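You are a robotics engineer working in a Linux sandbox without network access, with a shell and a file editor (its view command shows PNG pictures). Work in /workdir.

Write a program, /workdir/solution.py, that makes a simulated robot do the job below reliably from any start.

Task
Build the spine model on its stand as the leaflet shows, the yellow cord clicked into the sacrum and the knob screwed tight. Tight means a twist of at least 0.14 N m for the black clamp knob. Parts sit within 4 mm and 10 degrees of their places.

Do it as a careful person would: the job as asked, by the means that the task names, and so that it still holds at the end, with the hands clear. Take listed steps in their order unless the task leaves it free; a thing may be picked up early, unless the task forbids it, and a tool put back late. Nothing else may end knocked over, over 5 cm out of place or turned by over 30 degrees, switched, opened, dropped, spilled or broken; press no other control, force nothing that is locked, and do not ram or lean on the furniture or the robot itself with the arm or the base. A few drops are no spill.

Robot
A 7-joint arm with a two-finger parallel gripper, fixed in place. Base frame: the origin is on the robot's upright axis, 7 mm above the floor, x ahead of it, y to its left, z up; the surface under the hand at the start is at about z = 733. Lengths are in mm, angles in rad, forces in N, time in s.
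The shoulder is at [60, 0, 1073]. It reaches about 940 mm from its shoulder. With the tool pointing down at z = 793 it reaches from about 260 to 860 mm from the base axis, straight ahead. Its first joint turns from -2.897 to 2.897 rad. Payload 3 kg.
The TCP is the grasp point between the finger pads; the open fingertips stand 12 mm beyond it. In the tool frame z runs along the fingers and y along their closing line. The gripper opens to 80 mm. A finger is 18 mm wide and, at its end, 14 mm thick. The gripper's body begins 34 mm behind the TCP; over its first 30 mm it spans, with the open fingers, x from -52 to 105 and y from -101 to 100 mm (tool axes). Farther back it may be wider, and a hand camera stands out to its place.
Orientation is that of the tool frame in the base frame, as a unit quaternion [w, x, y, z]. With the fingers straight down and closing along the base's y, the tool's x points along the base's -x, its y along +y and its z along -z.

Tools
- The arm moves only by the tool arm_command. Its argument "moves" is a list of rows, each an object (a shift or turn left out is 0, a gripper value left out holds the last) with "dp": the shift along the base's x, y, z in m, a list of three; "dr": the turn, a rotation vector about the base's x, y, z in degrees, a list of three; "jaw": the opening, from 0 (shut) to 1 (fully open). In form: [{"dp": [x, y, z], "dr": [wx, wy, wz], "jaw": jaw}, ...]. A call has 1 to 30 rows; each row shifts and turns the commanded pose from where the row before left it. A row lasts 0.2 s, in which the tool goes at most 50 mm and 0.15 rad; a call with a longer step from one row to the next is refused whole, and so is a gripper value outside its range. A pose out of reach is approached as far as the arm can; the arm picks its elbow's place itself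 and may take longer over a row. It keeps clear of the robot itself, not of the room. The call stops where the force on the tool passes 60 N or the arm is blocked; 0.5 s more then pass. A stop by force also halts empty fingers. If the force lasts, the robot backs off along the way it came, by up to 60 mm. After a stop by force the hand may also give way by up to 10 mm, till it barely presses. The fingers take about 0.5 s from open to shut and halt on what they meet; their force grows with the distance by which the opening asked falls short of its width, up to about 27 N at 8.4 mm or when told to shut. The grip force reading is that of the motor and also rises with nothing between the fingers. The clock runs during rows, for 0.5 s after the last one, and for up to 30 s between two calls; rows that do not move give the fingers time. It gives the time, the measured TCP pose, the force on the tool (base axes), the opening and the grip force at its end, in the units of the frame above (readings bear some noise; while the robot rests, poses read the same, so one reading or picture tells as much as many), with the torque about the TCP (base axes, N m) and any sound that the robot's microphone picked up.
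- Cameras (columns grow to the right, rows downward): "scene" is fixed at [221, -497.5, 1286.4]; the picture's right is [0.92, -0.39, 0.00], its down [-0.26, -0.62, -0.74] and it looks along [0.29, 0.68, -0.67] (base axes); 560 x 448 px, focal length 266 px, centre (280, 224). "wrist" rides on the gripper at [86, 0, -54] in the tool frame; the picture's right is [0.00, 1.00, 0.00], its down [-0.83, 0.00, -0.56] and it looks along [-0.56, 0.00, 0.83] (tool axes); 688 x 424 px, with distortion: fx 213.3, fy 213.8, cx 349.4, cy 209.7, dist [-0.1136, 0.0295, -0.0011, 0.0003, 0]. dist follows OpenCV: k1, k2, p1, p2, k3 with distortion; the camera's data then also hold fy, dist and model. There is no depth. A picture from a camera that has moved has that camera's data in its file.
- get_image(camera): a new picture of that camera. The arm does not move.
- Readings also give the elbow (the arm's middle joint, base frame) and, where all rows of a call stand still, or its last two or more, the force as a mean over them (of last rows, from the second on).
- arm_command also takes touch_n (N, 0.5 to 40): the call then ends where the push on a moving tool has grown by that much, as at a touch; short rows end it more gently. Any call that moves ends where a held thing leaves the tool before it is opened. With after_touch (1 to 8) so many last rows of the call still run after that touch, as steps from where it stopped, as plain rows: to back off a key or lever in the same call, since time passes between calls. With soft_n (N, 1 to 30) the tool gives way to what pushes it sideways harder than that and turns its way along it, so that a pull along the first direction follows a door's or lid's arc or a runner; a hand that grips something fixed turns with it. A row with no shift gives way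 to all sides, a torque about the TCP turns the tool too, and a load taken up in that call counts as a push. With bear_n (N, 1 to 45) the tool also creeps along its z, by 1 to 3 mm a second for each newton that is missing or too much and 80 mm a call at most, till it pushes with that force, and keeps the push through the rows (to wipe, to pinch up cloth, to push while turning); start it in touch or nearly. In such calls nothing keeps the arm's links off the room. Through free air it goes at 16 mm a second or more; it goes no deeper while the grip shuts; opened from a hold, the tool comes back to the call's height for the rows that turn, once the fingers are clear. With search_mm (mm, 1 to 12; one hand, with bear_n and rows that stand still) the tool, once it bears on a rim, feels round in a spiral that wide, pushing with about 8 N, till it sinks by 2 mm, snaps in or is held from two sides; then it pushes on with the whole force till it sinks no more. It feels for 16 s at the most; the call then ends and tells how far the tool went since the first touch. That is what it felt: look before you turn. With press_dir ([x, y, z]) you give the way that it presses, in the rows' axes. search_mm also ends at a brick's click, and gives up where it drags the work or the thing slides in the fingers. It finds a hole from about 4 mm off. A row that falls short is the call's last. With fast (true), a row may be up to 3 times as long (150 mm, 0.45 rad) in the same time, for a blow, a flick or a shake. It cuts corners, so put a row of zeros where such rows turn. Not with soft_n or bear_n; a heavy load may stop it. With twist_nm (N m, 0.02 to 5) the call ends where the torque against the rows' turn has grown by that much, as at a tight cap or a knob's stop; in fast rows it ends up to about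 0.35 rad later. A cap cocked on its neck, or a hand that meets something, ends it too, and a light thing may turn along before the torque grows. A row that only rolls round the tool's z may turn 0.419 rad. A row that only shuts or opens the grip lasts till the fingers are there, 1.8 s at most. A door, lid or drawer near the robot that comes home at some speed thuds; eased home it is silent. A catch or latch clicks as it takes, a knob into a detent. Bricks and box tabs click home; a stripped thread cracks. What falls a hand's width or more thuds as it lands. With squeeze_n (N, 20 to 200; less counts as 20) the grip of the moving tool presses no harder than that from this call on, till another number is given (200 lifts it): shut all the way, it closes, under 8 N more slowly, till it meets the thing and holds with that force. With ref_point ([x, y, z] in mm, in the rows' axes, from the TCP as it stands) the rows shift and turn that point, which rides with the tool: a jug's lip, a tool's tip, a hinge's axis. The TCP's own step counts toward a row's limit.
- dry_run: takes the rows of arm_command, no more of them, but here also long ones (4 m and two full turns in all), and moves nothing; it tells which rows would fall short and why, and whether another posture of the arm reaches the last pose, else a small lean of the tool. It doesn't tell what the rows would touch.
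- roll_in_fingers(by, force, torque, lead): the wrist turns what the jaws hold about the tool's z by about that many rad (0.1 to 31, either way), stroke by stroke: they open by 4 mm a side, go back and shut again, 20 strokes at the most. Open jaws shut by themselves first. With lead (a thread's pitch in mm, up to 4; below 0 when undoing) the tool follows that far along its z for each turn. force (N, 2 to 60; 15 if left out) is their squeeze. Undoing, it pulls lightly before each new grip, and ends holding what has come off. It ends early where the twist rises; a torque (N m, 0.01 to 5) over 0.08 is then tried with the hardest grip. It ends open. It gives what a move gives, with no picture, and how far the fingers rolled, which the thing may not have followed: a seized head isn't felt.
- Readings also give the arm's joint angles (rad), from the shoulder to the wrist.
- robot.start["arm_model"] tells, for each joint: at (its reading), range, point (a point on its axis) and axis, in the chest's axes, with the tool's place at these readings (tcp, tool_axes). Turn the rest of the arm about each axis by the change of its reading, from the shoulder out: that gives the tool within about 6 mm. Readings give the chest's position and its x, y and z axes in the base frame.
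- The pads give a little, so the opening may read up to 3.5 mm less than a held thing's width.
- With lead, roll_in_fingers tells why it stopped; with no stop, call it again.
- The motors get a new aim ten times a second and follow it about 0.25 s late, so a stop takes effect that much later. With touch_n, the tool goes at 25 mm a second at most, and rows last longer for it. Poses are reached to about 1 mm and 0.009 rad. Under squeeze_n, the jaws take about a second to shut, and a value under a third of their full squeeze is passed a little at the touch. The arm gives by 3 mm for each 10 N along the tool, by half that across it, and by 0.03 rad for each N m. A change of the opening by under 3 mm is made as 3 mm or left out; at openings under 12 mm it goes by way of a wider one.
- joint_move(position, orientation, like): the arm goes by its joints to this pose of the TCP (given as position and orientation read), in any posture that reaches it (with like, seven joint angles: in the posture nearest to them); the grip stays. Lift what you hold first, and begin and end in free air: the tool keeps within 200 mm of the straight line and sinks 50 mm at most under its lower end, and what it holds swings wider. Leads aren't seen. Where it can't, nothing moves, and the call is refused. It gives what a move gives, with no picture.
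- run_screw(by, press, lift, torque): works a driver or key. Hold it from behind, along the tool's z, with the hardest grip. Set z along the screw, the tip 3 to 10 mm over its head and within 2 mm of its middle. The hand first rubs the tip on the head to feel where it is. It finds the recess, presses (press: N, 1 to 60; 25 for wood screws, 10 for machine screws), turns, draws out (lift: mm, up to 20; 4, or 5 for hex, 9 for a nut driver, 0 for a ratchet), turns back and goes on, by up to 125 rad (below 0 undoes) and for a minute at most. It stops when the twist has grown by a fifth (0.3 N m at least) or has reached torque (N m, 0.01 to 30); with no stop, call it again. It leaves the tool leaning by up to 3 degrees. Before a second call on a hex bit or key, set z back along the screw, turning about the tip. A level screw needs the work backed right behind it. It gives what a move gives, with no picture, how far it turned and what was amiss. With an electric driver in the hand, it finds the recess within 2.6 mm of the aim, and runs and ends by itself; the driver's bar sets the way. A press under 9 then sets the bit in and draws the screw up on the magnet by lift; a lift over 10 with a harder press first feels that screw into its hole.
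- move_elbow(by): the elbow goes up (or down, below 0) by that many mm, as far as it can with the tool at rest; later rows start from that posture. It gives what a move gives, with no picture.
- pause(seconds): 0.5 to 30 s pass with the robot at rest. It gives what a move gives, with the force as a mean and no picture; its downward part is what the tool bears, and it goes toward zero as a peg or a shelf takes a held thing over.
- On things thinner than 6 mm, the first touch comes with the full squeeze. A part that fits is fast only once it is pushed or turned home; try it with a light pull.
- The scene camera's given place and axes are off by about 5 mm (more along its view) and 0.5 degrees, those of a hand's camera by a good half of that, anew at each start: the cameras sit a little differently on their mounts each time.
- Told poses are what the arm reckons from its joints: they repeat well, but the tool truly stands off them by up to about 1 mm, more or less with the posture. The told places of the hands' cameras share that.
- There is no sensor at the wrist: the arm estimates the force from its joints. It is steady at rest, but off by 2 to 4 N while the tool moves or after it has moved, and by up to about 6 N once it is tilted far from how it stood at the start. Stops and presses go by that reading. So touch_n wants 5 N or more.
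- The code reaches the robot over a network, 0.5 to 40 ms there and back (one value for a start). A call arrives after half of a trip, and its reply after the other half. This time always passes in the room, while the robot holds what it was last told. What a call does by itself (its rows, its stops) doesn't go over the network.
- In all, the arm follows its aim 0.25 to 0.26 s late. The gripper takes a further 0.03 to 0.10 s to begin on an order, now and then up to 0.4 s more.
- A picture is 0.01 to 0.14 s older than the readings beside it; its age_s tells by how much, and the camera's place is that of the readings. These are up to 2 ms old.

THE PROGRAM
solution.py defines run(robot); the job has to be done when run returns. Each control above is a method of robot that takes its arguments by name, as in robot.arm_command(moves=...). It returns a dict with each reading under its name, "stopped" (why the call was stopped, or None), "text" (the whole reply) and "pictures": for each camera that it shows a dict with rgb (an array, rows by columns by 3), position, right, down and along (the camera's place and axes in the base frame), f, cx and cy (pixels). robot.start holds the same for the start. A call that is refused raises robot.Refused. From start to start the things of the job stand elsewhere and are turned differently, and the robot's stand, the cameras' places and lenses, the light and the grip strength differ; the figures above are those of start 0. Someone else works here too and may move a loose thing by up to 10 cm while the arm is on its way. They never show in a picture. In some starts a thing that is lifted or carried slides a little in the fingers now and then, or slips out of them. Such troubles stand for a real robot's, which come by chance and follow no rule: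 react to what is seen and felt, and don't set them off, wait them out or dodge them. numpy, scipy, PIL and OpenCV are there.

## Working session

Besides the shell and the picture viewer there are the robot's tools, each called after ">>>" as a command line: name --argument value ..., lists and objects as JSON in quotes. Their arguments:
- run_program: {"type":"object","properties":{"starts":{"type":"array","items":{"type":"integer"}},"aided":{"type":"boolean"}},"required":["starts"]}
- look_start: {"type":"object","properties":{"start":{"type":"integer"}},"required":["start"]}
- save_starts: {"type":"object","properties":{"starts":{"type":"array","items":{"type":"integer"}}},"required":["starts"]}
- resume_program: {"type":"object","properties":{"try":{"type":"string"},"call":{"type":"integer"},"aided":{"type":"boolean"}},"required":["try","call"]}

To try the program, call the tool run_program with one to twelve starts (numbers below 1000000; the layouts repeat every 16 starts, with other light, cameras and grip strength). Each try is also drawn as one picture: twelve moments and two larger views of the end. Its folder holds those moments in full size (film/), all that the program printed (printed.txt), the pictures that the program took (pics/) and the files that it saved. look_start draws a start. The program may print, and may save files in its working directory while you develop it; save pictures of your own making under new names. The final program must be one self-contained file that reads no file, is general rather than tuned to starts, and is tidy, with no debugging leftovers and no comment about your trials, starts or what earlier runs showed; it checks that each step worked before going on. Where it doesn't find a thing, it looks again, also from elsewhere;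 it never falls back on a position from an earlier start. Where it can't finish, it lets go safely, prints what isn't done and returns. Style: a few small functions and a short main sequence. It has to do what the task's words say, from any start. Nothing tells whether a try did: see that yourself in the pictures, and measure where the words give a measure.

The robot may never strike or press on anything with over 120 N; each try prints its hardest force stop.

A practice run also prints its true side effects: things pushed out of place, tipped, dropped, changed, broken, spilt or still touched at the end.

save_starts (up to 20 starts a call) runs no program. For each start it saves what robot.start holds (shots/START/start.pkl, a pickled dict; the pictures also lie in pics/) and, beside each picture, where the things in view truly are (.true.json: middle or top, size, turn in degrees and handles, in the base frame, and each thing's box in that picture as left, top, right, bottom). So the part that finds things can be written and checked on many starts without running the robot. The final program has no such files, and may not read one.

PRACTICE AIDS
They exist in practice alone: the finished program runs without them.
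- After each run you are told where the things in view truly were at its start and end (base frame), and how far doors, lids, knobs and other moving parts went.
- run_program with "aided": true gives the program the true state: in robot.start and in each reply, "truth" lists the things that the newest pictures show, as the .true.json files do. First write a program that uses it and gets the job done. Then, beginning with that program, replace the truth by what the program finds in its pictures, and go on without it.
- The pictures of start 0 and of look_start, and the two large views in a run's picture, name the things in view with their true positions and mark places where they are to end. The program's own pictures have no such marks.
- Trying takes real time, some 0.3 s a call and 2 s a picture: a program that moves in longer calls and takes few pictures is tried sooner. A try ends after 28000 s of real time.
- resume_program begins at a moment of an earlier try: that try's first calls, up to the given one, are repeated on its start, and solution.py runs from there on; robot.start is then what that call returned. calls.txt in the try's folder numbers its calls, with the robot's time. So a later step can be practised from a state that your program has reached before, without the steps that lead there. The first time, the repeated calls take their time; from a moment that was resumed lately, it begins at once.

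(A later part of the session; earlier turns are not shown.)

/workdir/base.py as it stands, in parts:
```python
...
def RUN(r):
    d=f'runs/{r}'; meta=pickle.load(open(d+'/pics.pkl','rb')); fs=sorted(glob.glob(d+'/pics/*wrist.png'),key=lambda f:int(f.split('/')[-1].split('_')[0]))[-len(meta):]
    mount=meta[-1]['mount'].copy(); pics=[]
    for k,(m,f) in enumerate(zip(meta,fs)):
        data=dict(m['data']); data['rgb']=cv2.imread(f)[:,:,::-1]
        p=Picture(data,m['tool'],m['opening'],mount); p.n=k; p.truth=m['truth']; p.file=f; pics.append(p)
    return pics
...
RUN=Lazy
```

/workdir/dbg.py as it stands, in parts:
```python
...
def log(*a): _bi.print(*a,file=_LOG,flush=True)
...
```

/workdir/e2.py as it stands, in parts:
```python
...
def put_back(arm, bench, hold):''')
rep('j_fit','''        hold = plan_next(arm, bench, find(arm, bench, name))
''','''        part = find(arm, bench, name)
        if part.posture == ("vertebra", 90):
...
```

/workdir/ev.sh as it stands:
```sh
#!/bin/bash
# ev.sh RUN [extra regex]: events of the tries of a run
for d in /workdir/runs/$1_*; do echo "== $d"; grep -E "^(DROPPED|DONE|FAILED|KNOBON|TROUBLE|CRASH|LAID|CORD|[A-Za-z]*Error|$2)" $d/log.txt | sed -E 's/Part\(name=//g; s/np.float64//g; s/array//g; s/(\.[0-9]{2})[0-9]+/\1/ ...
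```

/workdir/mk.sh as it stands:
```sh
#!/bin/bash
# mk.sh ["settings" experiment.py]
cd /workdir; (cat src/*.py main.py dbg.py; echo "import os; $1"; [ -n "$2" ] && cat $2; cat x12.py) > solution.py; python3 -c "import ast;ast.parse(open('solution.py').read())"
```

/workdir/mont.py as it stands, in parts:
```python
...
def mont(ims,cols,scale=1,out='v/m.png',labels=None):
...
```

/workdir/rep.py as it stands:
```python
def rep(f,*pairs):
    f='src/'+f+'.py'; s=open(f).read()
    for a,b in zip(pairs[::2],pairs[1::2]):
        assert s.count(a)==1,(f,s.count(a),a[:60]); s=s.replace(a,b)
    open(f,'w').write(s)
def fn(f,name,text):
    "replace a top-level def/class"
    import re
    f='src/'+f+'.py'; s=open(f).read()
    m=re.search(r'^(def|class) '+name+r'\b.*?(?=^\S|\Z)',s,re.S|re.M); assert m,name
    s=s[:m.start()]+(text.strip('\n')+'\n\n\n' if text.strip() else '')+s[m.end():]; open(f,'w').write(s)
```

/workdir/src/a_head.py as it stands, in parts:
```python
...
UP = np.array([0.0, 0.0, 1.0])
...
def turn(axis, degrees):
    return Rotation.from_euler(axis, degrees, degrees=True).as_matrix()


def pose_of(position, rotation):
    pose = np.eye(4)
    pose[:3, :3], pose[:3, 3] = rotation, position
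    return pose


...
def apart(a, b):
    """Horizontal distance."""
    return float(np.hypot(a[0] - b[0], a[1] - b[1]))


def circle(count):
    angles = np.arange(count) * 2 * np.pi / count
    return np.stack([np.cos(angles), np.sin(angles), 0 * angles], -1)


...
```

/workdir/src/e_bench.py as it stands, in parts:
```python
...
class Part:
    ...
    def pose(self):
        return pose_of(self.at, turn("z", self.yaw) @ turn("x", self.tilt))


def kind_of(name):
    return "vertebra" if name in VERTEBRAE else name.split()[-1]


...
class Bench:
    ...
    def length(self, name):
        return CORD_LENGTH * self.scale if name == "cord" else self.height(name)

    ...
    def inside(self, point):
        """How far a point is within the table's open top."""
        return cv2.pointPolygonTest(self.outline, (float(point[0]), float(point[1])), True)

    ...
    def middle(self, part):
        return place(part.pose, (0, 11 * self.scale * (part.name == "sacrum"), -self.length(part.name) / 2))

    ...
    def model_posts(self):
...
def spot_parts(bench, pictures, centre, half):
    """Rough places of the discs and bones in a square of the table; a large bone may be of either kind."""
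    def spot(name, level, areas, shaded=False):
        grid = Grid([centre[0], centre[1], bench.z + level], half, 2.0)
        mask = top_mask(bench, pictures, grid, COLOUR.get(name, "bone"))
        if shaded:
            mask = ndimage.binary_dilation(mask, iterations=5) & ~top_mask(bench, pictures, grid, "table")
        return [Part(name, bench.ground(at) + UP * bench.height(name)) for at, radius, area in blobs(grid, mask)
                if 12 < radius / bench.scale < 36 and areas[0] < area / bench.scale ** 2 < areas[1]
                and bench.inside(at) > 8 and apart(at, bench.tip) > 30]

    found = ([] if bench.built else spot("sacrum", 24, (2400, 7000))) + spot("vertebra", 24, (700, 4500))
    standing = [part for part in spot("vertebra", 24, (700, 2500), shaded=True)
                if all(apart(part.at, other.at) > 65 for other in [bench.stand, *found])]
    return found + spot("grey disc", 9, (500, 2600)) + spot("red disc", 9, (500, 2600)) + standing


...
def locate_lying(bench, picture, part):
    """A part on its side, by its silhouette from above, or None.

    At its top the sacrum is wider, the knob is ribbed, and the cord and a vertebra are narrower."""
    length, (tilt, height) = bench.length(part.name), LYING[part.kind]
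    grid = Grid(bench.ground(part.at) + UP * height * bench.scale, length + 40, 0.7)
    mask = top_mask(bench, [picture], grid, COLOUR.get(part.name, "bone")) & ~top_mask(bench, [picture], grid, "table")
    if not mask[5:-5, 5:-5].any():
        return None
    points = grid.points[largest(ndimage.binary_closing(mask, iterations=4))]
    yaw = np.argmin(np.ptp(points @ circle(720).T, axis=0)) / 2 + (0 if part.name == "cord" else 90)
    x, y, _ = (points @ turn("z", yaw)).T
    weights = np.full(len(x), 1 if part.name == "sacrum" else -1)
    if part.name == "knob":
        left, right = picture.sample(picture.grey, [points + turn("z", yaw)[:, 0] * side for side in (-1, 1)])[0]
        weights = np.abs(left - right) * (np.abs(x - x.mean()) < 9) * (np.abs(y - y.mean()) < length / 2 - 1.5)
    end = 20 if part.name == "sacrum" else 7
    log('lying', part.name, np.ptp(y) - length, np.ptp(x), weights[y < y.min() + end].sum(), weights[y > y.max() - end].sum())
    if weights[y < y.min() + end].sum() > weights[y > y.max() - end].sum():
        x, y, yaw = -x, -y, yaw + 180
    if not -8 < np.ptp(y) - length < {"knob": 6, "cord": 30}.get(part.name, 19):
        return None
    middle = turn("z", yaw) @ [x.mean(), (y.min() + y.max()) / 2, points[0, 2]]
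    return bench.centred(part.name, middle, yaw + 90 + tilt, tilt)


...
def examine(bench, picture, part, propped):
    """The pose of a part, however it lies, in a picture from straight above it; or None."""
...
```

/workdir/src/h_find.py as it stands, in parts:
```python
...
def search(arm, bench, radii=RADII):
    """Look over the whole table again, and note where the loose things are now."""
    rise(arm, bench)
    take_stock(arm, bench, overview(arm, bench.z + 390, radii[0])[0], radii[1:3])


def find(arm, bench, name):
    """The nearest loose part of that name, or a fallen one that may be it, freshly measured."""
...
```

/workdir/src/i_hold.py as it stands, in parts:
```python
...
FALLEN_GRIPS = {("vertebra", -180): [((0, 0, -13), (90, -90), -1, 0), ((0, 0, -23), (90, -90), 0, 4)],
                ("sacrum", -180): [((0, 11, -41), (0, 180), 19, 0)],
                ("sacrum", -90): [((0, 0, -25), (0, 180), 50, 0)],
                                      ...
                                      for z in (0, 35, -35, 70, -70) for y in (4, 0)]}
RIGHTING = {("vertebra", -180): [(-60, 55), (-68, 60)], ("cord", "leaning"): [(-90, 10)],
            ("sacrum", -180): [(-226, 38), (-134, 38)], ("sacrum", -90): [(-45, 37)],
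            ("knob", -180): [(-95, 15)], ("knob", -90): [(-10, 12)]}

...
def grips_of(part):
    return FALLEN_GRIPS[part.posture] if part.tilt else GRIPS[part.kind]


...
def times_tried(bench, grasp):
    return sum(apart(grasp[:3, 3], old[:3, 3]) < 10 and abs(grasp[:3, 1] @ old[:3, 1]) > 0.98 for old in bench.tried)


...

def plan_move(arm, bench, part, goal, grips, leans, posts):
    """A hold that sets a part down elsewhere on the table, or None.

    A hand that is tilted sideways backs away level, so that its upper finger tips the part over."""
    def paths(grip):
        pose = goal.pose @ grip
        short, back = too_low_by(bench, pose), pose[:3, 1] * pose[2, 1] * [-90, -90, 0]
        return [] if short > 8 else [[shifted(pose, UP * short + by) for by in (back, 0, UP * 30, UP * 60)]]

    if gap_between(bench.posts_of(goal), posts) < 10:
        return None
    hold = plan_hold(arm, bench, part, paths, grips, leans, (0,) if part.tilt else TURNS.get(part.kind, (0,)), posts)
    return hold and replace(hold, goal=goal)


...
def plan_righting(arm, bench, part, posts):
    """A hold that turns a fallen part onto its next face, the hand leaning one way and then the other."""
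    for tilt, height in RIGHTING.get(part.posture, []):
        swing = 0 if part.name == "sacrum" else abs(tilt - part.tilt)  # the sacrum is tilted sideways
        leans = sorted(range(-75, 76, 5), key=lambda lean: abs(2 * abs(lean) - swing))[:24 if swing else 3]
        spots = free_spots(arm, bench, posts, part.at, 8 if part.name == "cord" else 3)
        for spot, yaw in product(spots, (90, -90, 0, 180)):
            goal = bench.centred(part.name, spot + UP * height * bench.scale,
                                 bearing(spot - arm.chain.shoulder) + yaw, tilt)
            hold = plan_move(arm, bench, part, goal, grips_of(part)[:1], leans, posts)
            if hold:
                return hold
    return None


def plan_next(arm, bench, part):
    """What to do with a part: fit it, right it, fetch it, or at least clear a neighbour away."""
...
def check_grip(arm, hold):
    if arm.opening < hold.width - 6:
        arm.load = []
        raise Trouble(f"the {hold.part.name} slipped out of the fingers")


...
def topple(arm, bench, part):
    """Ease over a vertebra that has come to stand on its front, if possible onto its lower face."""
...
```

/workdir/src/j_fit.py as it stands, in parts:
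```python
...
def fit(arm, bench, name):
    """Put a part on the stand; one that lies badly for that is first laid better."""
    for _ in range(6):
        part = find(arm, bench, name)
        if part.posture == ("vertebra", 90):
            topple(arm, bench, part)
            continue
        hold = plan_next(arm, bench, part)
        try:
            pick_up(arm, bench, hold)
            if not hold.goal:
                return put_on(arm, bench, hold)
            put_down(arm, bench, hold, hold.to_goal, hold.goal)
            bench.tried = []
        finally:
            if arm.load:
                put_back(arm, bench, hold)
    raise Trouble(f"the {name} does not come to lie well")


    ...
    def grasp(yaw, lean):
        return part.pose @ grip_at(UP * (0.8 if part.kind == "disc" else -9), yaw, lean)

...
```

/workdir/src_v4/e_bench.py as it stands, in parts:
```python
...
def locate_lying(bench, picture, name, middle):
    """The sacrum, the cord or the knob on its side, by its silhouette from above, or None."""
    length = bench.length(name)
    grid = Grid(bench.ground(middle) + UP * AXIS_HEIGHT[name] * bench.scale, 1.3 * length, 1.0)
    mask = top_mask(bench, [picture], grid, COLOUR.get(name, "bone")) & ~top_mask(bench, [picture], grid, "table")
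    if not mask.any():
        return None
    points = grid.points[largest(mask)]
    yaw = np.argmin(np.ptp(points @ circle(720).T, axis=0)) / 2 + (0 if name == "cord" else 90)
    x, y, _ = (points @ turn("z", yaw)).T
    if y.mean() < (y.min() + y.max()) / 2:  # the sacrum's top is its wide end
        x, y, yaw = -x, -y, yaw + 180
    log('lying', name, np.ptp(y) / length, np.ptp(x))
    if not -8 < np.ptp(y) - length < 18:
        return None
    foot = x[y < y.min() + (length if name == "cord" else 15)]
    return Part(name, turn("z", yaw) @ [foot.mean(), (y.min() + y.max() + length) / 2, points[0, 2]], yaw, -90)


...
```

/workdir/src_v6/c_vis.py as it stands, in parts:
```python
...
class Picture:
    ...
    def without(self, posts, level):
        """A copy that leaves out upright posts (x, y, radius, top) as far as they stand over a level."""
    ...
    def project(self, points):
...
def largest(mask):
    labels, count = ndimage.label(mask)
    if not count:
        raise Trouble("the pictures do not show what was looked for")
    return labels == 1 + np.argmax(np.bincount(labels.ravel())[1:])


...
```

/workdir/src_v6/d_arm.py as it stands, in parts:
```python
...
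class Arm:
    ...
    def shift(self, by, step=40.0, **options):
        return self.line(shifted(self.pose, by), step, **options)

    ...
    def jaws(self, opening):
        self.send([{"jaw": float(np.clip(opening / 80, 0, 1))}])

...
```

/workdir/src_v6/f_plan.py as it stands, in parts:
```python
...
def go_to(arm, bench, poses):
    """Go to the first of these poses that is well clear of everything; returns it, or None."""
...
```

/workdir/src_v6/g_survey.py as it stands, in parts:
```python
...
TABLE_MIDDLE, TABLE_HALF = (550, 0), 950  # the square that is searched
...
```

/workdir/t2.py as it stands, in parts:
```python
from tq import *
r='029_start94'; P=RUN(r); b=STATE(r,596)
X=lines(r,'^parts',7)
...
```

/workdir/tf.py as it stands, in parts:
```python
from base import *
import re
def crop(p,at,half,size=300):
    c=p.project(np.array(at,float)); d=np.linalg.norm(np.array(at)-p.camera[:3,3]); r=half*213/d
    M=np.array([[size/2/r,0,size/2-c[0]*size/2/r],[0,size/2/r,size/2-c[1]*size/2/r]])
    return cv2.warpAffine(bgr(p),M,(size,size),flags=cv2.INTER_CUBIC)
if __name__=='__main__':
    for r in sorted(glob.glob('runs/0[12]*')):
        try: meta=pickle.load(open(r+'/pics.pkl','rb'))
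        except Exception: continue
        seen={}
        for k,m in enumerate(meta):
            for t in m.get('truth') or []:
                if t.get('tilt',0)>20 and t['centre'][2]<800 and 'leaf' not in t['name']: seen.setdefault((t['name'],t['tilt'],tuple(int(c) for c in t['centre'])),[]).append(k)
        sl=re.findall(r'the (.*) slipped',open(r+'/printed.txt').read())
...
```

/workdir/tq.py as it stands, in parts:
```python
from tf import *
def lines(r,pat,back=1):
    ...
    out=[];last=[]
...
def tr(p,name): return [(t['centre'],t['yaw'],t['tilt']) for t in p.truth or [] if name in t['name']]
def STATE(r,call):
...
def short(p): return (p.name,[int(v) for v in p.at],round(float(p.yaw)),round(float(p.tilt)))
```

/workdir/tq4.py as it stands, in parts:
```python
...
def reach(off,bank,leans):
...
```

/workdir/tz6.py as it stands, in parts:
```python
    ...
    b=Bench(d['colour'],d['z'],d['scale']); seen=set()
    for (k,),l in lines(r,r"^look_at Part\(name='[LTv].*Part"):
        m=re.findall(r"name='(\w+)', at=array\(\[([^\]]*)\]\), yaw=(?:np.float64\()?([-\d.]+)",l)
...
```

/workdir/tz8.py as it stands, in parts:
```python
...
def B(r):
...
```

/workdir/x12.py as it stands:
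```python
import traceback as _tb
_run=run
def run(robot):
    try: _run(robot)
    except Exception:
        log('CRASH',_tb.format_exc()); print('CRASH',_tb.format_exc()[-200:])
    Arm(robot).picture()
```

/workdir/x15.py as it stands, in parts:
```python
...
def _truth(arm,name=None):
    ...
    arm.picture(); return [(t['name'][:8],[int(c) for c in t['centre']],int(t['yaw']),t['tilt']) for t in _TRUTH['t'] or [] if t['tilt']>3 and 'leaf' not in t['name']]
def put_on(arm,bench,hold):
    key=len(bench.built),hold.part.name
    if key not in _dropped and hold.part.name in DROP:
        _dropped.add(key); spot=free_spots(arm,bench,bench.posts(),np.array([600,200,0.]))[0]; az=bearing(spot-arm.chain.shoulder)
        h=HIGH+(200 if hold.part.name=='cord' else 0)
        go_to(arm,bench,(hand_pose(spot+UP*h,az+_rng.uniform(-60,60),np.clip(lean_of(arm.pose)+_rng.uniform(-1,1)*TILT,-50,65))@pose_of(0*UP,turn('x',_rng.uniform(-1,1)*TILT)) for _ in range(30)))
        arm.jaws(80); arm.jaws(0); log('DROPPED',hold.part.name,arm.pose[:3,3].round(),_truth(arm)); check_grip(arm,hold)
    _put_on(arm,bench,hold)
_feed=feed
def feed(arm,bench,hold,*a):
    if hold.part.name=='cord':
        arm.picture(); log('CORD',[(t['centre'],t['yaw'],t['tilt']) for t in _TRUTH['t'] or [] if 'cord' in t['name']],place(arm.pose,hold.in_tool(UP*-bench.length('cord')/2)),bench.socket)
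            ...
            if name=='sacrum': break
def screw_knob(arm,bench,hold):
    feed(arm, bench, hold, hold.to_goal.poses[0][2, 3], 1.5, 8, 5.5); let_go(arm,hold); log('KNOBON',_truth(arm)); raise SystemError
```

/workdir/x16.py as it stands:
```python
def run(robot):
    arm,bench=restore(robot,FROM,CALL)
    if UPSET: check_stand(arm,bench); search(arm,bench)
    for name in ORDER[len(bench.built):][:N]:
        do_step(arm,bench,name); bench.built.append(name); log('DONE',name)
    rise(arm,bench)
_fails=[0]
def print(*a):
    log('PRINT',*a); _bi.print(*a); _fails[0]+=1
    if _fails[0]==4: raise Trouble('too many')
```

View /workdir/v/m.png

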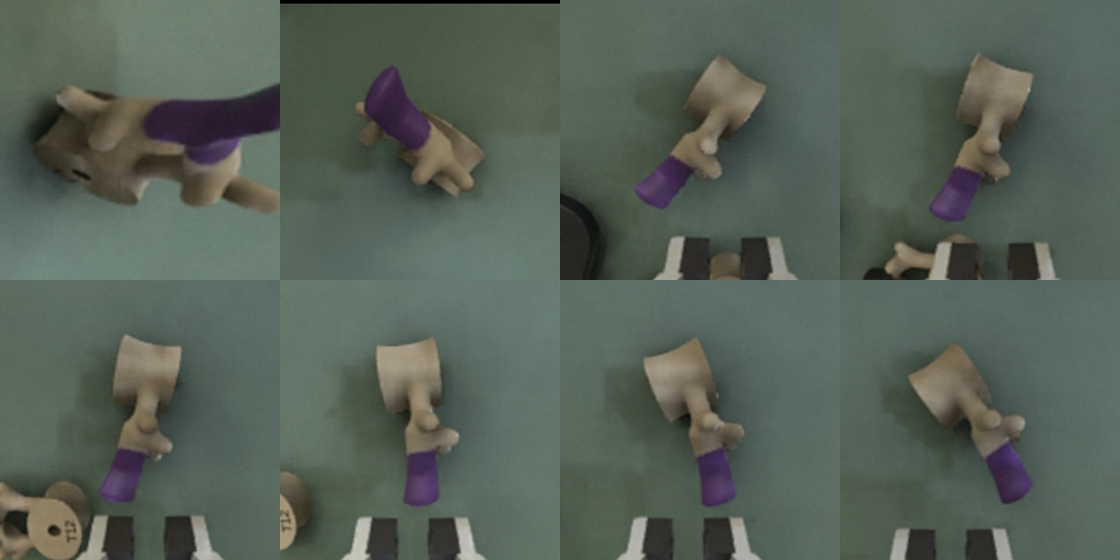

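```bash
cd /workdir && cat > e3.py <<'EOF'
from rep import *
fn('i_hold','topple','')
rep('j_fit','''        part = find(arm, bench, name)
        if part.posture == ("vertebra", 90):
            topple(arm, bench, part)
            continue
        hold = plan_next(arm, bench, part)
''','''        hold = plan_next(arm, bench, find(arm, bench, name))
''')
rep('i_hold','''                ("sacrum", -180): [((0, 11, -41)''','''                ("vertebra", 90): [((0, 42, -11), (0, 180), -16, 0), ((0, 12, -13), (0, 180), -7, 1)],
                ("sacrum", -180): [((0, 11, -41)''',
''' ("cord", "leaning"): [(-90, 10)],''',''' ("vertebra", 90): [(45, 32)],''',
'''("knob", -90): [(-10, 12)]}''','''("knob", -90): [(-10, 12)], ("cord", "leaning"): [(-90, 10)]}''',
'''    return sum(apart(grasp[:3, 3], old[:3, 3]) < 10 and abs(grasp[:3, 1] @ old[:3, 1]) > 0.98 for old in bench.tried)''',
'''    return sum(np.linalg.norm((grasp - old)[:3, 3]) < 15 and abs(grasp[:3, 1] @ old[:3, 1]) > 0.98
               for old in bench.tried)''',
'''        swing = 0 if part.name == "sacrum" else abs(tilt - part.tilt)  # the sacrum is tilted sideways
''','''        grips = [grip for grip in grips_of(part) if grip[1] == grips_of(part)[0][1]]
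        swing = abs(tilt - part.tilt) if 90 in grips[0][1] else 0  # else the hand tilts sideways
''','''plan_move(arm, bench, part, goal, grips_of(part)[:1], leans, posts)''','''plan_move(arm, bench, part, goal, grips, leans, posts)''')
rep('e_bench','''    points = grid.points[largest(ndimage.binary_closing(mask, iterations=4))]
''','''    mask = largest(ndimage.binary_closing(mask, iterations=16 if part.kind == "vertebra" else 4) | mask)
    points, thickness = grid.points[mask], ndimage.distance_transform_edt(mask)[mask]
''','''    if not mask[5:-5, 5:-5].any():''','''    if not mask.any():''',
'''[x.mean(), (y.min() + y.max()) / 2, points[0, 2]]''','''[np.average(x, weights=thickness ** 6), (y.min() + y.max()) / 2, points[0, 2]]''')
EOF
python3 e3.py; cat > t3.py <<'EOF'
from tq import *
r='030_start94'; P=RUN(r); b=STATE('029_start94',596)
X=lines(r,'^look_at'); ims=[]
for ks,l in X[1:9]:
    p=P[ks[0]]; T=tr(p,'purple'); at=np.array(eval(re.search(r'\[.*?\]',l)[0].replace(' ,',',')))
    f=examine(b,p,Part('vertebra',at),False); print(T,f and (b.middle(f),f.yaw))
    if f:
        im=bgr(p).copy(); a,c=p.project([b.middle(f),f.at]).astype(int); cv2.arrowedLine(im,a,c,(0,0,255),1); p.data['rgb']=im[:,:,::-1]
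    ims.append(crop(p,at,70,280))
mont(ims,4)
EOF
python3 t3.py
```

```text
lying vertebra 9.718193527702802 38.28855547478521 -457 -315
[([363.0, 481.0, 784.0], -156.0, 90)] (array([349.7 , 474.2 , 763.84]), np.float64(310.0))
lying vertebra 7.227314423704463 62.19233176973944 -424 -460
[([399.0, 498.0, 775.0], -158.0, 90)] (array([379.22, 488.59, 763.84]), np.float64(748.0))
lying vertebra 7.959907752813841 62.789244355070196 -451 -461
[([385.0, 528.0, 775.0], -141.0, 90)] (array([369.02, 514.71, 763.84]), np.float64(586.0))
lying vertebra 7.5910324630448756 62.59556918249427 -523 -401
[([367.0, 561.0, 775.0], -130.0, 90)] (array([355.4 , 544.9 , 763.84]), np.float64(416.0))
lying vertebra 7.272730808648596 63.808978434870255 -503 -488
[([338.0, 580.0, 775.0], -108.0, 90)] (array([333.47, 561.14, 763.84]), np.float64(439.0))
lying vertebra 7.265235358205139 64.14004047092499 -528 -541
[([306.0, 588.0, 775.0], -92.0, 90)] (array([306.42, 570.67, 763.84]), np.float64(454.5))
lying vertebra 7.202149723658529 64.46542074872957 -549 -419
[([272.0, 587.0, 775.0], -75.0, 90)] (array([278.21, 569.48, 763.84]), np.float64(472.5))
lying vertebra 7.264710715565407 65.09967884126027 -561 -480
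[([239.0, 575.0, 775.0], -55.0, 90)] (array([250.34, 562.52, 763.84]), np.float64(312.5))
```

View /workdir/v/m.png

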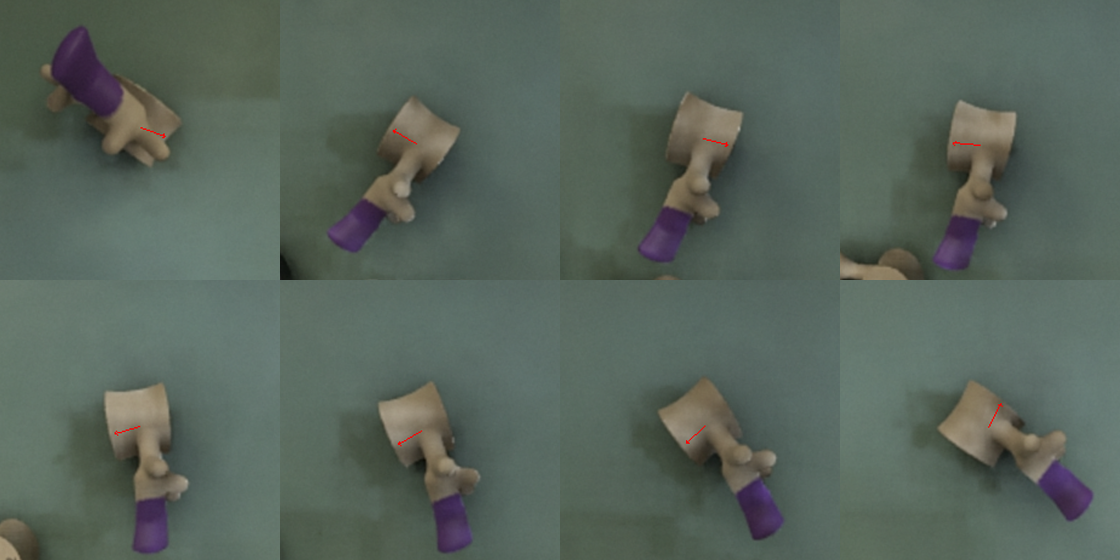

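```bash
cd /workdir && cat > e4.py <<'EOF'
from rep import *
rep('e_bench','''    if not mask.any():
        return None
    mask = largest(ndimage.binary_closing(mask, iterations=16 if part.kind == "vertebra" else 4) | mask)
''','''    mask = ndimage.binary_opening(ndimage.binary_closing(mask, iterations=4), iterations=2)
    if not mask.any():
        return None
    mask &= largest(ndimage.binary_dilation(mask, iterations=30 if part.kind == "vertebra" else 1))
''','''    yaw = np.argmin(np.ptp(points @ circle(720).T, axis=0)) / 2 + (0 if part.name == "cord" else 90)
''','''    reach = points @ circle(720).T
    narrowest, flattest = np.argmin(np.ptp(reach, axis=0)) / 2, np.argmax((reach > reach.max(0) - 2).sum(0)) / 2
    yaw = {"cord": narrowest, "vertebra": flattest + 90}.get(part.kind, narrowest + 90)
''')
EOF
python3 e4.py; python3 t3.py
```

```text
lying vertebra 10.468648720553695 78.0010349086698 -481 -215
[([363.0, 481.0, 784.0], -156.0, 90)] (array([350.04, 476.6 , 763.84]), np.float64(562.0))
lying vertebra 13.10163205427245 60.85495657540838 -366 -142
[([399.0, 498.0, 775.0], -158.0, 90)] (array([376.66, 490.53, 763.84]), np.float64(558.5))
lying vertebra 8.440377758647095 59.89194436650064 -455 -419
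[([385.0, 528.0, 775.0], -141.0, 90)] (array([366.9 , 513.1 , 763.84]), np.float64(585.0))
lying vertebra 13.885099973783547 59.89194436650064 -398 -156
[([367.0, 561.0, 775.0], -130.0, 90)] (array([351.5 , 545.07, 763.84]), np.float64(585.0))
lying vertebra 10.456867826912067 61.574594214514605 -404 -287
[([338.0, 580.0, 775.0], -108.0, 90)] (array([331.34, 558.97, 763.84]), np.float64(613.5))
lying vertebra 8.860123491087911 59.69949720183172 -458 -372
[([306.0, 588.0, 775.0], -92.0, 90)] (array([305.74, 566.4 , 763.84]), np.float64(271.5))
lying vertebra 11.12210518645049 61.4404768622299 -375 -223
[([272.0, 587.0, 775.0], -75.0, 90)] (array([277.21, 566.35, 763.84]), np.float64(285.5))
lying vertebra 10.1702888166812 62.48847768685641 -439 -280
[([239.0, 575.0, 775.0], -55.0, 90)] (array([252.1 , 557.99, 763.84]), np.float64(307.0))
```

View /workdir/v/m.png

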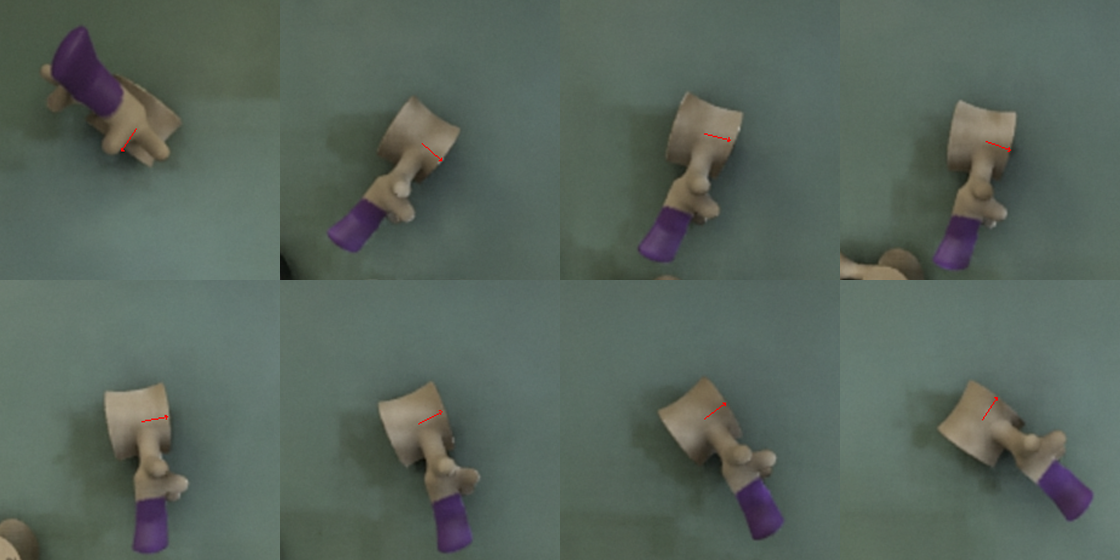

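```bash
cd /workdir && cat > e5.py <<'EOF'
from rep import *
rep('e_bench','''    mask &= largest(ndimage.binary_dilation(mask, iterations=30 if part.kind == "vertebra" else 1))
    points, thickness = grid.points[mask], ndimage.distance_transform_edt(mask)[mask]
''','''    whole = largest(ndimage.distance_transform_edt(~mask) < (30 if part.kind == "vertebra" else 1))
    points, thickness = grid.points[mask & whole], ndimage.distance_transform_edt(whole)[mask & whole]
''','thickness ** 6','thickness ** 8')
rep('i_hold','((0, 42, -11), (0, 180), -16, 0), ((0, 12, -13), (0, 180), -7, 1)','((0, 36, -12), (0, 180), -14, 0), ((0, 12, -16), (0, 180), -7, 1)')
EOF
python3 e5.py; python3 t3.py | grep -v lying;  ./mk.sh "FROM='029_start94'; CALL=596; UPSET=1; N=4" x16.py
```

```text
[([363.0, 481.0, 784.0], -156.0, 90)] (array([353.23, 477.88, 763.84]), np.float64(562.0))
[([399.0, 498.0, 775.0], -158.0, 90)] (array([384.04, 493.  , 763.84]), np.float64(558.5))
[([385.0, 528.0, 775.0], -141.0, 90)] (array([372.99, 519.19, 763.84]), np.float64(585.0))
[([367.0, 561.0, 775.0], -130.0, 90)] (array([357.09, 550.66, 763.84]), np.float64(585.0))
[([338.0, 580.0, 775.0], -108.0, 90)] (array([333.7 , 566.92, 763.84]), np.float64(613.5))
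[([306.0, 588.0, 775.0], -92.0, 90)] (array([305.53, 574.57, 763.84]), np.float64(271.5))
[([272.0, 587.0, 775.0], -75.0, 90)] (array([275.25, 573.42, 763.84]), np.float64(285.5))
[([239.0, 575.0, 775.0], -55.0, 90)] (array([246.62, 565.26, 763.84]), np.float64(307.0))
```

>>> resume_program --try "029_start94" --call 596 --aided true

```text
start 94: the program ran to its end; ended at 994 s after 37 calls; force stops 0; side effects: none; picture: runs/031_start94/film.png
truly, at the start (base frame, mm): model stand middle [584.0, 491.0, 896.0], turned 34.0 degrees; model sacrum middle [315.0, 530.0, 771.0], turned 32.0 degrees; grey spinal disc middle [666.0, 381.0, 750.0], turned -70.0 degrees; red tipped vertebra middle [442.0, 765.0, 761.0], turned 107.0 degrees; red spinal disc middle [617.0, -45.0, 750.0], turned -119.0 degrees; orange tipped vertebra middle [323.0, 706.0, 761.0], turned 161.0 degrees; grey spinal disc middle [838.0, 71.0, 750.0], turned -92.0 degrees; green tipped vertebra middle [740.0, 308.0, 761.0], turned -139.0 degrees; grey spinal disc middle [663.0, 106.0, 750.0], turned 25.0 degrees; blue tipped vertebra middle [621.0, 261.0, 761.0], turned -39.0 degrees; grey spinal disc middle [410.0, 293.0, 750.0], turned -32.0 degrees; purple tipped vertebra middle [341.0, 392.0, 761.0], turned -147.0 degrees; grey spinal disc middle [458.0, 219.0, 750.0], turned 74.0 degrees; black tipped vertebra middle [465.0, 582.0, 761.0], turned -116.0 degrees; yellow spinal cord rod middle [808.0, 147.0, 875.0], turned 32.0 degrees; black clamp knob middle [869.0, -94.0, 754.0], turned -72.0 degrees
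truly, at the end (base frame, mm): model stand middle [586.0, 490.0, 896.0], turned 35.0 degrees; model sacrum middle [584.0, 491.0, 787.0], turned 35.0 degrees; grey spinal disc middle [592.0, 481.0, 818.0], turned -143.0 degrees; red tipped vertebra middle [579.0, 500.0, 839.0], turned 36.0 degrees; red spinal disc middle [592.0, 482.0, 855.0], turned -145.0 degrees; orange tipped vertebra middle [578.0, 500.0, 876.0], turned 37.0 degrees; grey spinal disc middle [838.0, 71.0, 750.0], turned -92.0 degrees; green tipped vertebra middle [579.0, 501.0, 912.0], turned 34.0 degrees; grey spinal disc middle [592.0, 482.0, 965.0], turned 38.0 degrees; blue tipped vertebra middle [578.0, 501.0, 949.0], turned 35.0 degrees; grey spinal disc middle [592.0, 482.0, 891.0], turned -143.0 degrees; purple tipped vertebra middle [642.0, -116.0, 767.0], turned -45.0 degrees; grey spinal disc middle [592.0, 482.0, 928.0], turned 35.0 degrees; black tipped vertebra middle [465.0, 582.0, 761.0], turned -116.0 degrees; yellow spinal cord rod middle [575.0, 504.0, 902.0], turned 67.0 degrees; black clamp knob middle [869.0, -94.0, 754.0], turned -72.0 degrees
CRASH                             ~~~~~^^^
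  File "solution.py", line 1110, in shoot
    raise Trouble("the arm was stopped while looking round")
<run_path>.Trouble: the arm was stopped while looking round
```

```bash
cd /workdir && tail -42 runs/031_start94/log.txt | cut -c1-240 | head -28; head -5 runs/031_start94/log.txt | cut -c1-200;  head -3 runs/030_start94/log.txt | cut -c1-200; tail -3 runs/031_start94/calls.txt | cut -c1-400
```

```text
   > 620 976.9 (47) [500.1, -0.7, 1135.4] F [-0.9, -0.7, 0.0] Mz -0.06 w 42.0 q [ 0.01 -0.23 -0.01  2.13 -0.    1.46  0.01] 
   pic 11
   > 622 978.4 (49) [474.0, -151.0, 1135.1] F [-0.9, -1.5, 0.3] Mz -0.15 w 42.0 q [-0.32 -0.23 -0.02  2.13 -0.01  1.46  0.01] 
   pic 12
   > 624 980.3 (52) [473.1, 151.0, 1136.0] F [-0.7, -0.6, 0.6] Mz -0.12 w 41.7 q [ 0.33 -0.24  0.02  2.13  0.01  1.46 -0.  ] 
   pic 13
   > 626 981.7 (54) [396.8, 283.3, 1135.2] F [-0.6, -0.7, 1.3] Mz -0.01 w 41.7 q [ 0.67 -0.24  0.03  2.13  0.01  1.46 -0.01] 
   pic 14
   > 628 983.1 (56) [280.4, 381.7, 1135.5] F [-0.7, 0.0, 0.4] Mz -0.18 w 41.7 q [ 1.05 -0.23  0.    2.13 -0.    1.46  0.  ] 
   pic 15
knob 0.625
parts ['T12', 'grey', 'knob'] [Part(name='vertebra', at=array([517.65, 831.88, 772.06]), yaw=0.0, tilt=0.0), Part(name='vertebra', at=array([1094.74,  -37.37,  772.06]), yaw=0.0, tilt=0.0), Part(name='vertebra', at=array([846.67, -12.8 , 77
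   > 630 990.9 (71) [280.6, 381.4, 1135.4] F [-0.8, 0.1, 0.4] Mz -0.19 w 41.7 q [ 1.05 -0.23  0.    2.13 -0.    1.46  0.01] 
   pic 16
   > 632 993.6 (75) [720.4, -1.4, 1135.0] F [0.2, -0.4, 1.3] Mz -0.03 w 0.0 q [ 0.01  0.52 -0.01  1.14  0.01  1.7  -0.01] {'heard': 'thud'}
CRASH Traceback (most recent call last):
  File "solution.py", line 2058, in run
    try: _run(robot)
         ~~~~^^^^^^^
  File "solution.py", line 2047, in run
    if UPSET: check_stand(arm,bench); search(arm,bench)
                                      ~~~~~~^^^^^^^^^^^
  File "solution.py", line 1339, in search
    take_stock(arm, bench, overview(arm, bench.z + 390, radii[0])[0], radii[1:3])
    ~~~~~~~~~~^^^^^^^^^^^^^^^^^^^^^^^^^^^^^^^^^^^^^^^^^^^^^^^^^^^^^^^^^^^^^^^^^^^
  File "solution.py", line 1166, in take_stock
    pictures += overview(arm, bench.z + 390, radius)[0]
                ~~~~~~~~^^^^^^^^^^^^^^^^^^^^^^^^^^^^
   > 0 944.6 (2) [370.6, 479.8, 1125.7] F [-0.1, -0.7, 0.2] Mz -0.01 w 42.3 q [ 1.23  0.04 -0.23  1.88  0.    1.22  1.98] 
   > 597 946.6 (4) [619.3, 452.5, 1068.0] F [-0.7, -0.2, 0.6] Mz -0.09 w 42.3 q [ 0.93  0.59 -0.35  1.26  0.2   1.32  1.42] 
   pic 0
   > 599 949.7 (9) [621.7, 509.7, 1067.9] F [-0.3, -0.8, -0.2] Mz 0.03 w 42.3 q [ 0.78  0.78 -0.07  0.92  0.05  1.45 -0.01] 
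   pic 1
   > 0 944.6 (1124) [363.3, 467.5, 1074.3] F [-0.4, 0.0, 1.3] Mz -0.04 w 0.0 q [ 1.24  0.03 -0.24  2.03  0.    1.08  1.98] {'heard': 'thud', 'stopped in row 7': 'the held thing left the tool; the comm
   > 597 946.7 (1126) [619.6, 452.0, 1067.2] F [-0.2, -0.3, 0.5] Mz -0.06 w 0.0 q [ 0.88  0.58 -0.29  1.26  0.16  1.32  1.43] 
   pic 0
631 990.9 s get_image
632 993.6 s joint_move
633 993.7 s get_image
```

View /workdir/runs/031_start94/film.png

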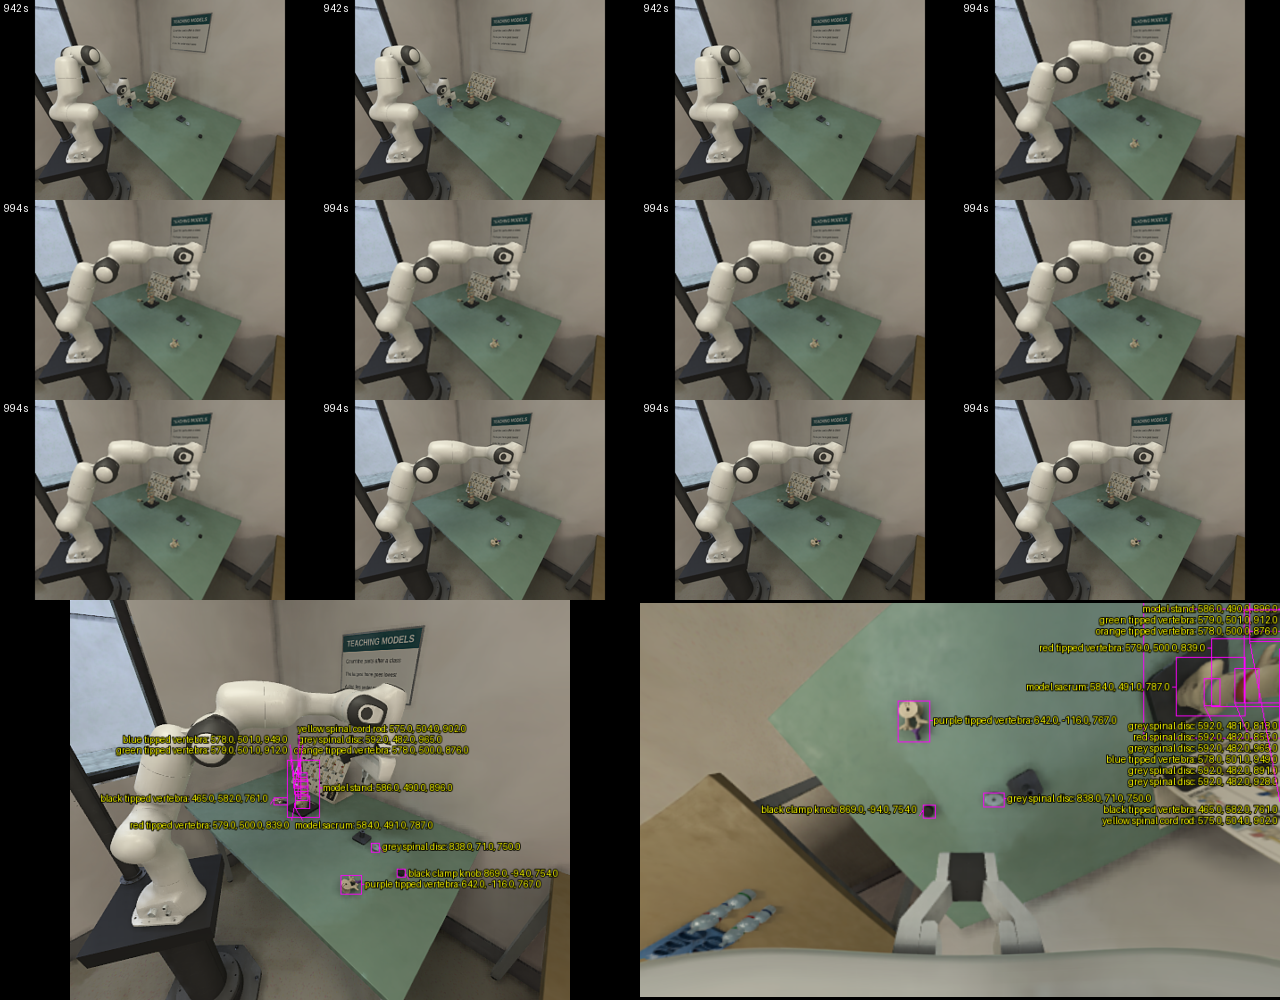

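```bash
cd /workdir && cat > t4.py <<'EOF'
from tz8 import *
for r in sorted(glob.glob('runs/029*')+glob.glob('runs/024*')):
    r=r[5:]; P=RUN(r); b=B(r); out=[]
    for ks,_ in lines(r,'^parts',5)[:2]:
        pics=[P[k].without(b.model_posts(),b.stand.at[2]) for k in ks]; T=[t for p in pics for t in p.truth or []]
        out.append([(short(p)[:2],int(b.inside(p.at)),min(T,key=lambda t:apart(p.at,t['centre']))['name'][:6]) for p in spot_parts(b,pics,TABLE_MIDDLE,TABLE_HALF) if p.kind=='vertebra' and min(apart(p.at,t['centre']) for t in T if 'verte' in t['name'] or 'sacr' in t['name'])>40])
    if any(out): print(r,out)
EOF
time python3 t4.py
```

```text
024_start1 [[(('vertebra', [942, -836, 768]), 17, 'blue t')], [(('vertebra', [945, -838, 768]), 17, 'blue t'), (('vertebra', [753, -291, 768]), 190, 'yellow')]]
024_start12 [[(('vertebra', [693, -81, 764]), 210, 'model ')], [(('vertebra', [1100, -668, 764]), 11, 'grey s'), (('vertebra', [690, -86, 779]), 216, 'model ')]]
024_start2 [[(('vertebra', [791, 477, 771]), 9, 'green ')], []]
024_start3 [[(('vertebra', [815, 29, 781]), 261, 'model ')]]
024_start7 [[(('vertebra', [1051, -104, 776]), 20, 'grey s')]]
024_start8 [[], [(('vertebra', [613, -291, 767]), 347, 'red sp'), (('vertebra', [1039, 13, 767]), 31, 'grey s')]]
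029_start84 [[(('vertebra', [678, 95, 785]), 266, 'model ')], []]
029_start90 [[], [(('vertebra', [444, 52, 781]), 208, 'yellow'), (('vertebra', [411, 114, 781]), 188, 'yellow')]]
029_start95 [[], [(('vertebra', [1063, -558, 764]), 9, 'grey s'), (('vertebra', [1147, -269, 764]), 34, 'grey s')]]
real	1m55.599s
user	1m53.335s
sys	0m11.604s
```

```bash
cd /workdir && python3 - <<'EOF'
from rep import *
rep('e_bench','''                if all(apart(part.at, other.at) > 65 for other in [bench.stand, *found])]''',
'''                if bench.inside(part.at) > 40 and all(apart(part.at, other.at) > 65 for other in [bench.stand, *found])]''')
s=open('x15.py').read()
s=s.replace("def put_on(arm,bench,hold):\n    key=len(bench.built),hold.part.name\n","""def put_on(arm,bench,hold):
    key=len(bench.built),hold.part.name
    if key not in _dropped and hold.part.name=='cord' and 'leancord' in DROP:
        _dropped.add(key)
        def poses():
            for _ in range(200):
                a=_rng.uniform(0,360); foot=bench.stand.at+turn('z',a)@[0,-_rng.uniform(110,190),0]+UP*15
                R=turn('z',a)@turn('x',-_rng.uniform(12,25))@turn('z',_rng.uniform(0,360))
                yield pose_of(foot+R[:,2]*bench.length('cord'),R)@hold.grip
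        go_to(arm,bench,poses()); arm.jaws(80); arm.shift(UP*60); arm.jaws(0); log('DROPPED',hold.part.name,arm.pose[:3,3].round(),_truth(arm)); check_grip(arm,hold)
""")
s=s[:s.index('def screw_knob')]
open('x15.py','w').write(s)
EOF
./mk.sh "SEED=0; TILT=40; HIGH=170; FAILS=3; DROP=('leancord',); STEPS=(0,1,3,5); LAY={'L5':[[(90,19)]],'L4':[[(88,19)]]}" x15.py
```

```text
(no output)
```

>>> run_program --starts '[0,5]' --aided true

```text
start 0: the program ran to its end; ended at 843 s after 542 calls; force stops 0; side effects: none; picture: runs/032_start0/film.png
truly, at the start (base frame, mm): model stand middle [476.0, -76.0, 881.0], turned 113.0 degrees; model sacrum middle [695.0, 102.0, 758.0], turned 25.0 degrees; grey spinal disc middle [583.0, -302.0, 738.0], turned 54.0 degrees; red tipped vertebra middle [691.0, 583.0, 748.0], turned -140.0 degrees; red spinal disc middle [522.0, 139.0, 738.0], turned 126.0 degrees; orange tipped vertebra middle [374.0, 278.0, 748.0], turned -131.0 degrees; grey spinal disc middle [747.0, -256.0, 738.0], turned 84.0 degrees; green tipped vertebra middle [735.0, 262.0, 748.0], turned -48.0 degrees; grey spinal disc middle [443.0, -224.0, 738.0], turned -115.0 degrees; blue tipped vertebra middle [875.0, -210.0, 748.0], turned -152.0 degrees; grey spinal disc middle [721.0, -66.0, 738.0], turned 148.0 degrees; purple tipped vertebra middle [355.0, 485.0, 748.0], turned -48.0 degrees; grey spinal disc middle [794.0, 8.0, 738.0], turned -26.0 degrees; black tipped vertebra middle [619.0, 386.0, 748.0], turned 32.0 degrees; yellow spinal cord rod middle [798.0, -147.0, 861.0], turned 13.0 degrees; black clamp knob middle [811.0, -81.0, 742.0], turned -99.0 degrees
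truly, at the end (base frame, mm): model stand middle [477.0, -76.0, 881.0], turned 113.0 degrees; model sacrum middle [476.0, -77.0, 774.0], turned 113.0 degrees; grey spinal disc middle [583.0, -302.0, 738.0], turned 54.0 degrees; red tipped vertebra middle [466.0, -80.0, 815.0], turned 112.0 degrees; red spinal disc middle [522.0, 139.0, 738.0], turned 126.0 degrees; orange tipped vertebra middle [466.0, -81.0, 841.0], turned 113.0 degrees; grey spinal disc middle [747.0, -256.0, 738.0], turned 84.0 degrees; green tipped vertebra middle [735.0, 262.0, 748.0], turned -48.0 degrees; grey spinal disc middle [494.0, -378.0, 738.0], turned -116.0 degrees; blue tipped vertebra middle [875.0, -210.0, 748.0], turned -152.0 degrees; grey spinal disc middle [721.0, -66.0, 738.0], turned 148.0 degrees; purple tipped vertebra middle [355.0, 485.0, 748.0], turned -48.0 degrees; grey spinal disc middle [794.0, 8.0, 738.0], turned -26.0 degrees; black tipped vertebra middle [619.0, 386.0, 748.0], turned 32.0 degrees; yellow spinal cord rod middle [461.0, -83.0, 887.0], turned 90.0 degrees; black clamp knob middle [811.0, -81.0, 742.0], turned -99.0 degrees

start 5: the program ran to its end; ended at 742 s after 453 calls; force stops 0; side effects: none; picture: runs/032_start5/film.png
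truly, at the start (base frame, mm): model stand middle [710.0, -41.0, 896.0], turned -68.0 degrees; model sacrum middle [594.0, 190.0, 768.0], turned 97.0 degrees; grey spinal disc middle [571.0, -495.0, 747.0], turned 128.0 degrees; red tipped vertebra middle [699.0, 441.0, 758.0], turned 87.0 degrees; red spinal disc middle [520.0, -139.0, 747.0], turned -175.0 degrees; orange tipped vertebra middle [462.0, 213.0, 758.0], turned 41.0 degrees; grey spinal disc middle [408.0, -152.0, 747.0], turned -171.0 degrees; green tipped vertebra middle [724.0, 281.0, 758.0], turned -148.0 degrees; grey spinal disc middle [467.0, -215.0, 747.0], turned -141.0 degrees; blue tipped vertebra middle [639.0, -218.0, 758.0], turned -60.0 degrees; grey spinal disc middle [667.0, -438.0, 747.0], turned 15.0 degrees; purple tipped vertebra middle [777.0, 154.0, 758.0], turned -94.0 degrees; grey spinal disc middle [835.0, -413.0, 747.0], turned 122.0 degrees; black tipped vertebra middle [446.0, 19.0, 758.0], turned -14.0 degrees; yellow spinal cord rod middle [749.0, -282.0, 875.0], turned 5.0 degrees; black clamp knob middle [690.0, -350.0, 751.0], turned -65.0 degrees
truly, at the end (base frame, mm): model stand middle [709.0, -41.0, 896.0], turned -69.0 degrees; model sacrum middle [712.0, -40.0, 784.0], turned -70.0 degrees; grey spinal disc middle [571.0, -495.0, 747.0], turned 128.0 degrees; red tipped vertebra middle [559.0, 401.0, 758.0], turned -50.0 degrees; red spinal disc middle [520.0, -139.0, 747.0], turned -175.0 degrees; orange tipped vertebra middle [355.0, -92.0, 758.0], turned -163.0 degrees; grey spinal disc middle [408.0, -152.0, 747.0], turned -171.0 degrees; green tipped vertebra middle [724.0, 281.0, 758.0], turned -148.0 degrees; grey spinal disc middle [467.0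, -215.0, 747.0], turned -141.0 degrees; blue tipped vertebra middle [639.0, -218.0, 758.0], turned -60.0 degrees; grey spinal disc middle [667.0, -438.0, 747.0], turned 15.0 degrees; purple tipped vertebra middle [777.0, 154.0, 758.0], turned -94.0 degrees; grey spinal disc middle [835.0, -413.0, 747.0], turned 122.0 degrees; black tipped vertebra middle [419.0, 19.0, 758.0], turned -5.0 degrees; yellow spinal cord rod middle [728.0, -34.0, 902.0], turned 36.0 degrees; black clamp knob middle [690.0, -350.0, 751.0], turned -65.0 degrees
```

```bash
cd /workdir; ./ev.sh 032 "line|lying|grip" 200
```

```text
== /workdir/runs/032_start0
line 9701 9427 180.01 [ 794.52 -152.12  863.74] -0.34
grip sacrum 57.0 57.63 [-6.44 11.43 -2.4 ] -50
DONE sacrum []
grip cord 10.0 10.11 [ -0.05  -0.17 -17.03] 0
DROPPED cord [ 421.  -17. 1036.] [('yellow s', [413, -59, 754], 21, 90)]
TROUBLE the cord slipped out of the fingers
line 21514 12521 164.27 [424.7  -87.13 752.71] -91.78
grip grey disc 32.0 33.16 [0.34 0.   4.24] 0
TROUBLE the cord is out of reach
line 27935 15734 161.67 [424.01 -87.32 753.37] -95.95
grip cord 8.5 10.11 [  -0.     -7.55 -188.79] -5
lying cord 1.15 11.23 -100 -104
grip cord 8.8 10.11 [   0.    -9.8 -121.6] 0
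CORD [([460.0, -84.0, 919.0], -171.0, 179)] [460.74 -83.17 922.13] [460.63 -82.86 800.88]
TROUBLE the way up is not free
line 8763 6892 91.80 [419.64 -37.5  781.72] -131.36
line 35957 28010 151.14 [393.48 -16.27 768.26] -114.45
grip cord 9.0 10.11 [  -0.     -3.15 -118.12] -10
lying cord 0.83 11.15 -93 -122
grip cord 8.8 10.11 [  -0.     -9.6  -121.05] 0
CORD [([461.0, -83.0, 898.0], 89.0, 0)] [461.21 -82.17 921.56] [460.42 -82.52 800.88]
DONE cord []
LAID L5 False []
grip L5 61.0 67.45 [ 6.74 11.17 -3.63] 32
grip L5 52.5 53.78 [-0.   -1.5  -2.13] -12
DONE L5 []
grip L4 49.5 51.16 [-0.    5.23 -2.33] -40
LAID L4 True [('orange t', [371, 293, 818], 137, 74)]
grip L4 49.8 51.16 [ 0.   -1.49 -1.53] -12
DONE L4 []
== /workdir/runs/032_start5
line 10384 10324 205.07 [ 750.98 -282.44  887.45] -0.70
grip sacrum 59.5 59.87 [-5.91 11.87 -2.08] -50
DONE sacrum []
grip cord 10.5 10.50 [  0.     0.05 -16.88] 0
DROPPED cord [ 590.    7. 1050.] [('yellow s', [539, -65, 747], 47, 90)]
TROUBLE the cord slipped out of the fingers
line 21948 21211 217.65 [543.45 -70.22 748.94] -89.91
grip cord 8.8 10.50 [  -0.     -7.76 -120.51] 0
lying cord 1.32 12.65 -93 -113
grip cord 8.8 10.50 [   0.     -8.79 -127.02] 0
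CORD [([728.0, -35.0, 937.0], 36.0, 0)] [727.29 -34.99 936.71] [727.23 -34.74 811.19]
DONE cord []
grip L5 53.9 55.88 [-0.    5.51 -2.67] -40
LAID L5 True [('red tipp', [618, 378, 824], -59, 71)]
lying L5 12.31 65.10 -619 -112
grip L5 0.0 -14.70 [  0.16  44.63 -12.61] 0
TROUBLE the fingers did not close on the L5
DONE L5 []
grip L4 51.4 53.15 [-0.    5.44 -7.97] 45
LAID L4 True [('orange t', [461, 191, 828], 118, 75)]
TROUBLE the L4 was not found
DONE L4 []
```

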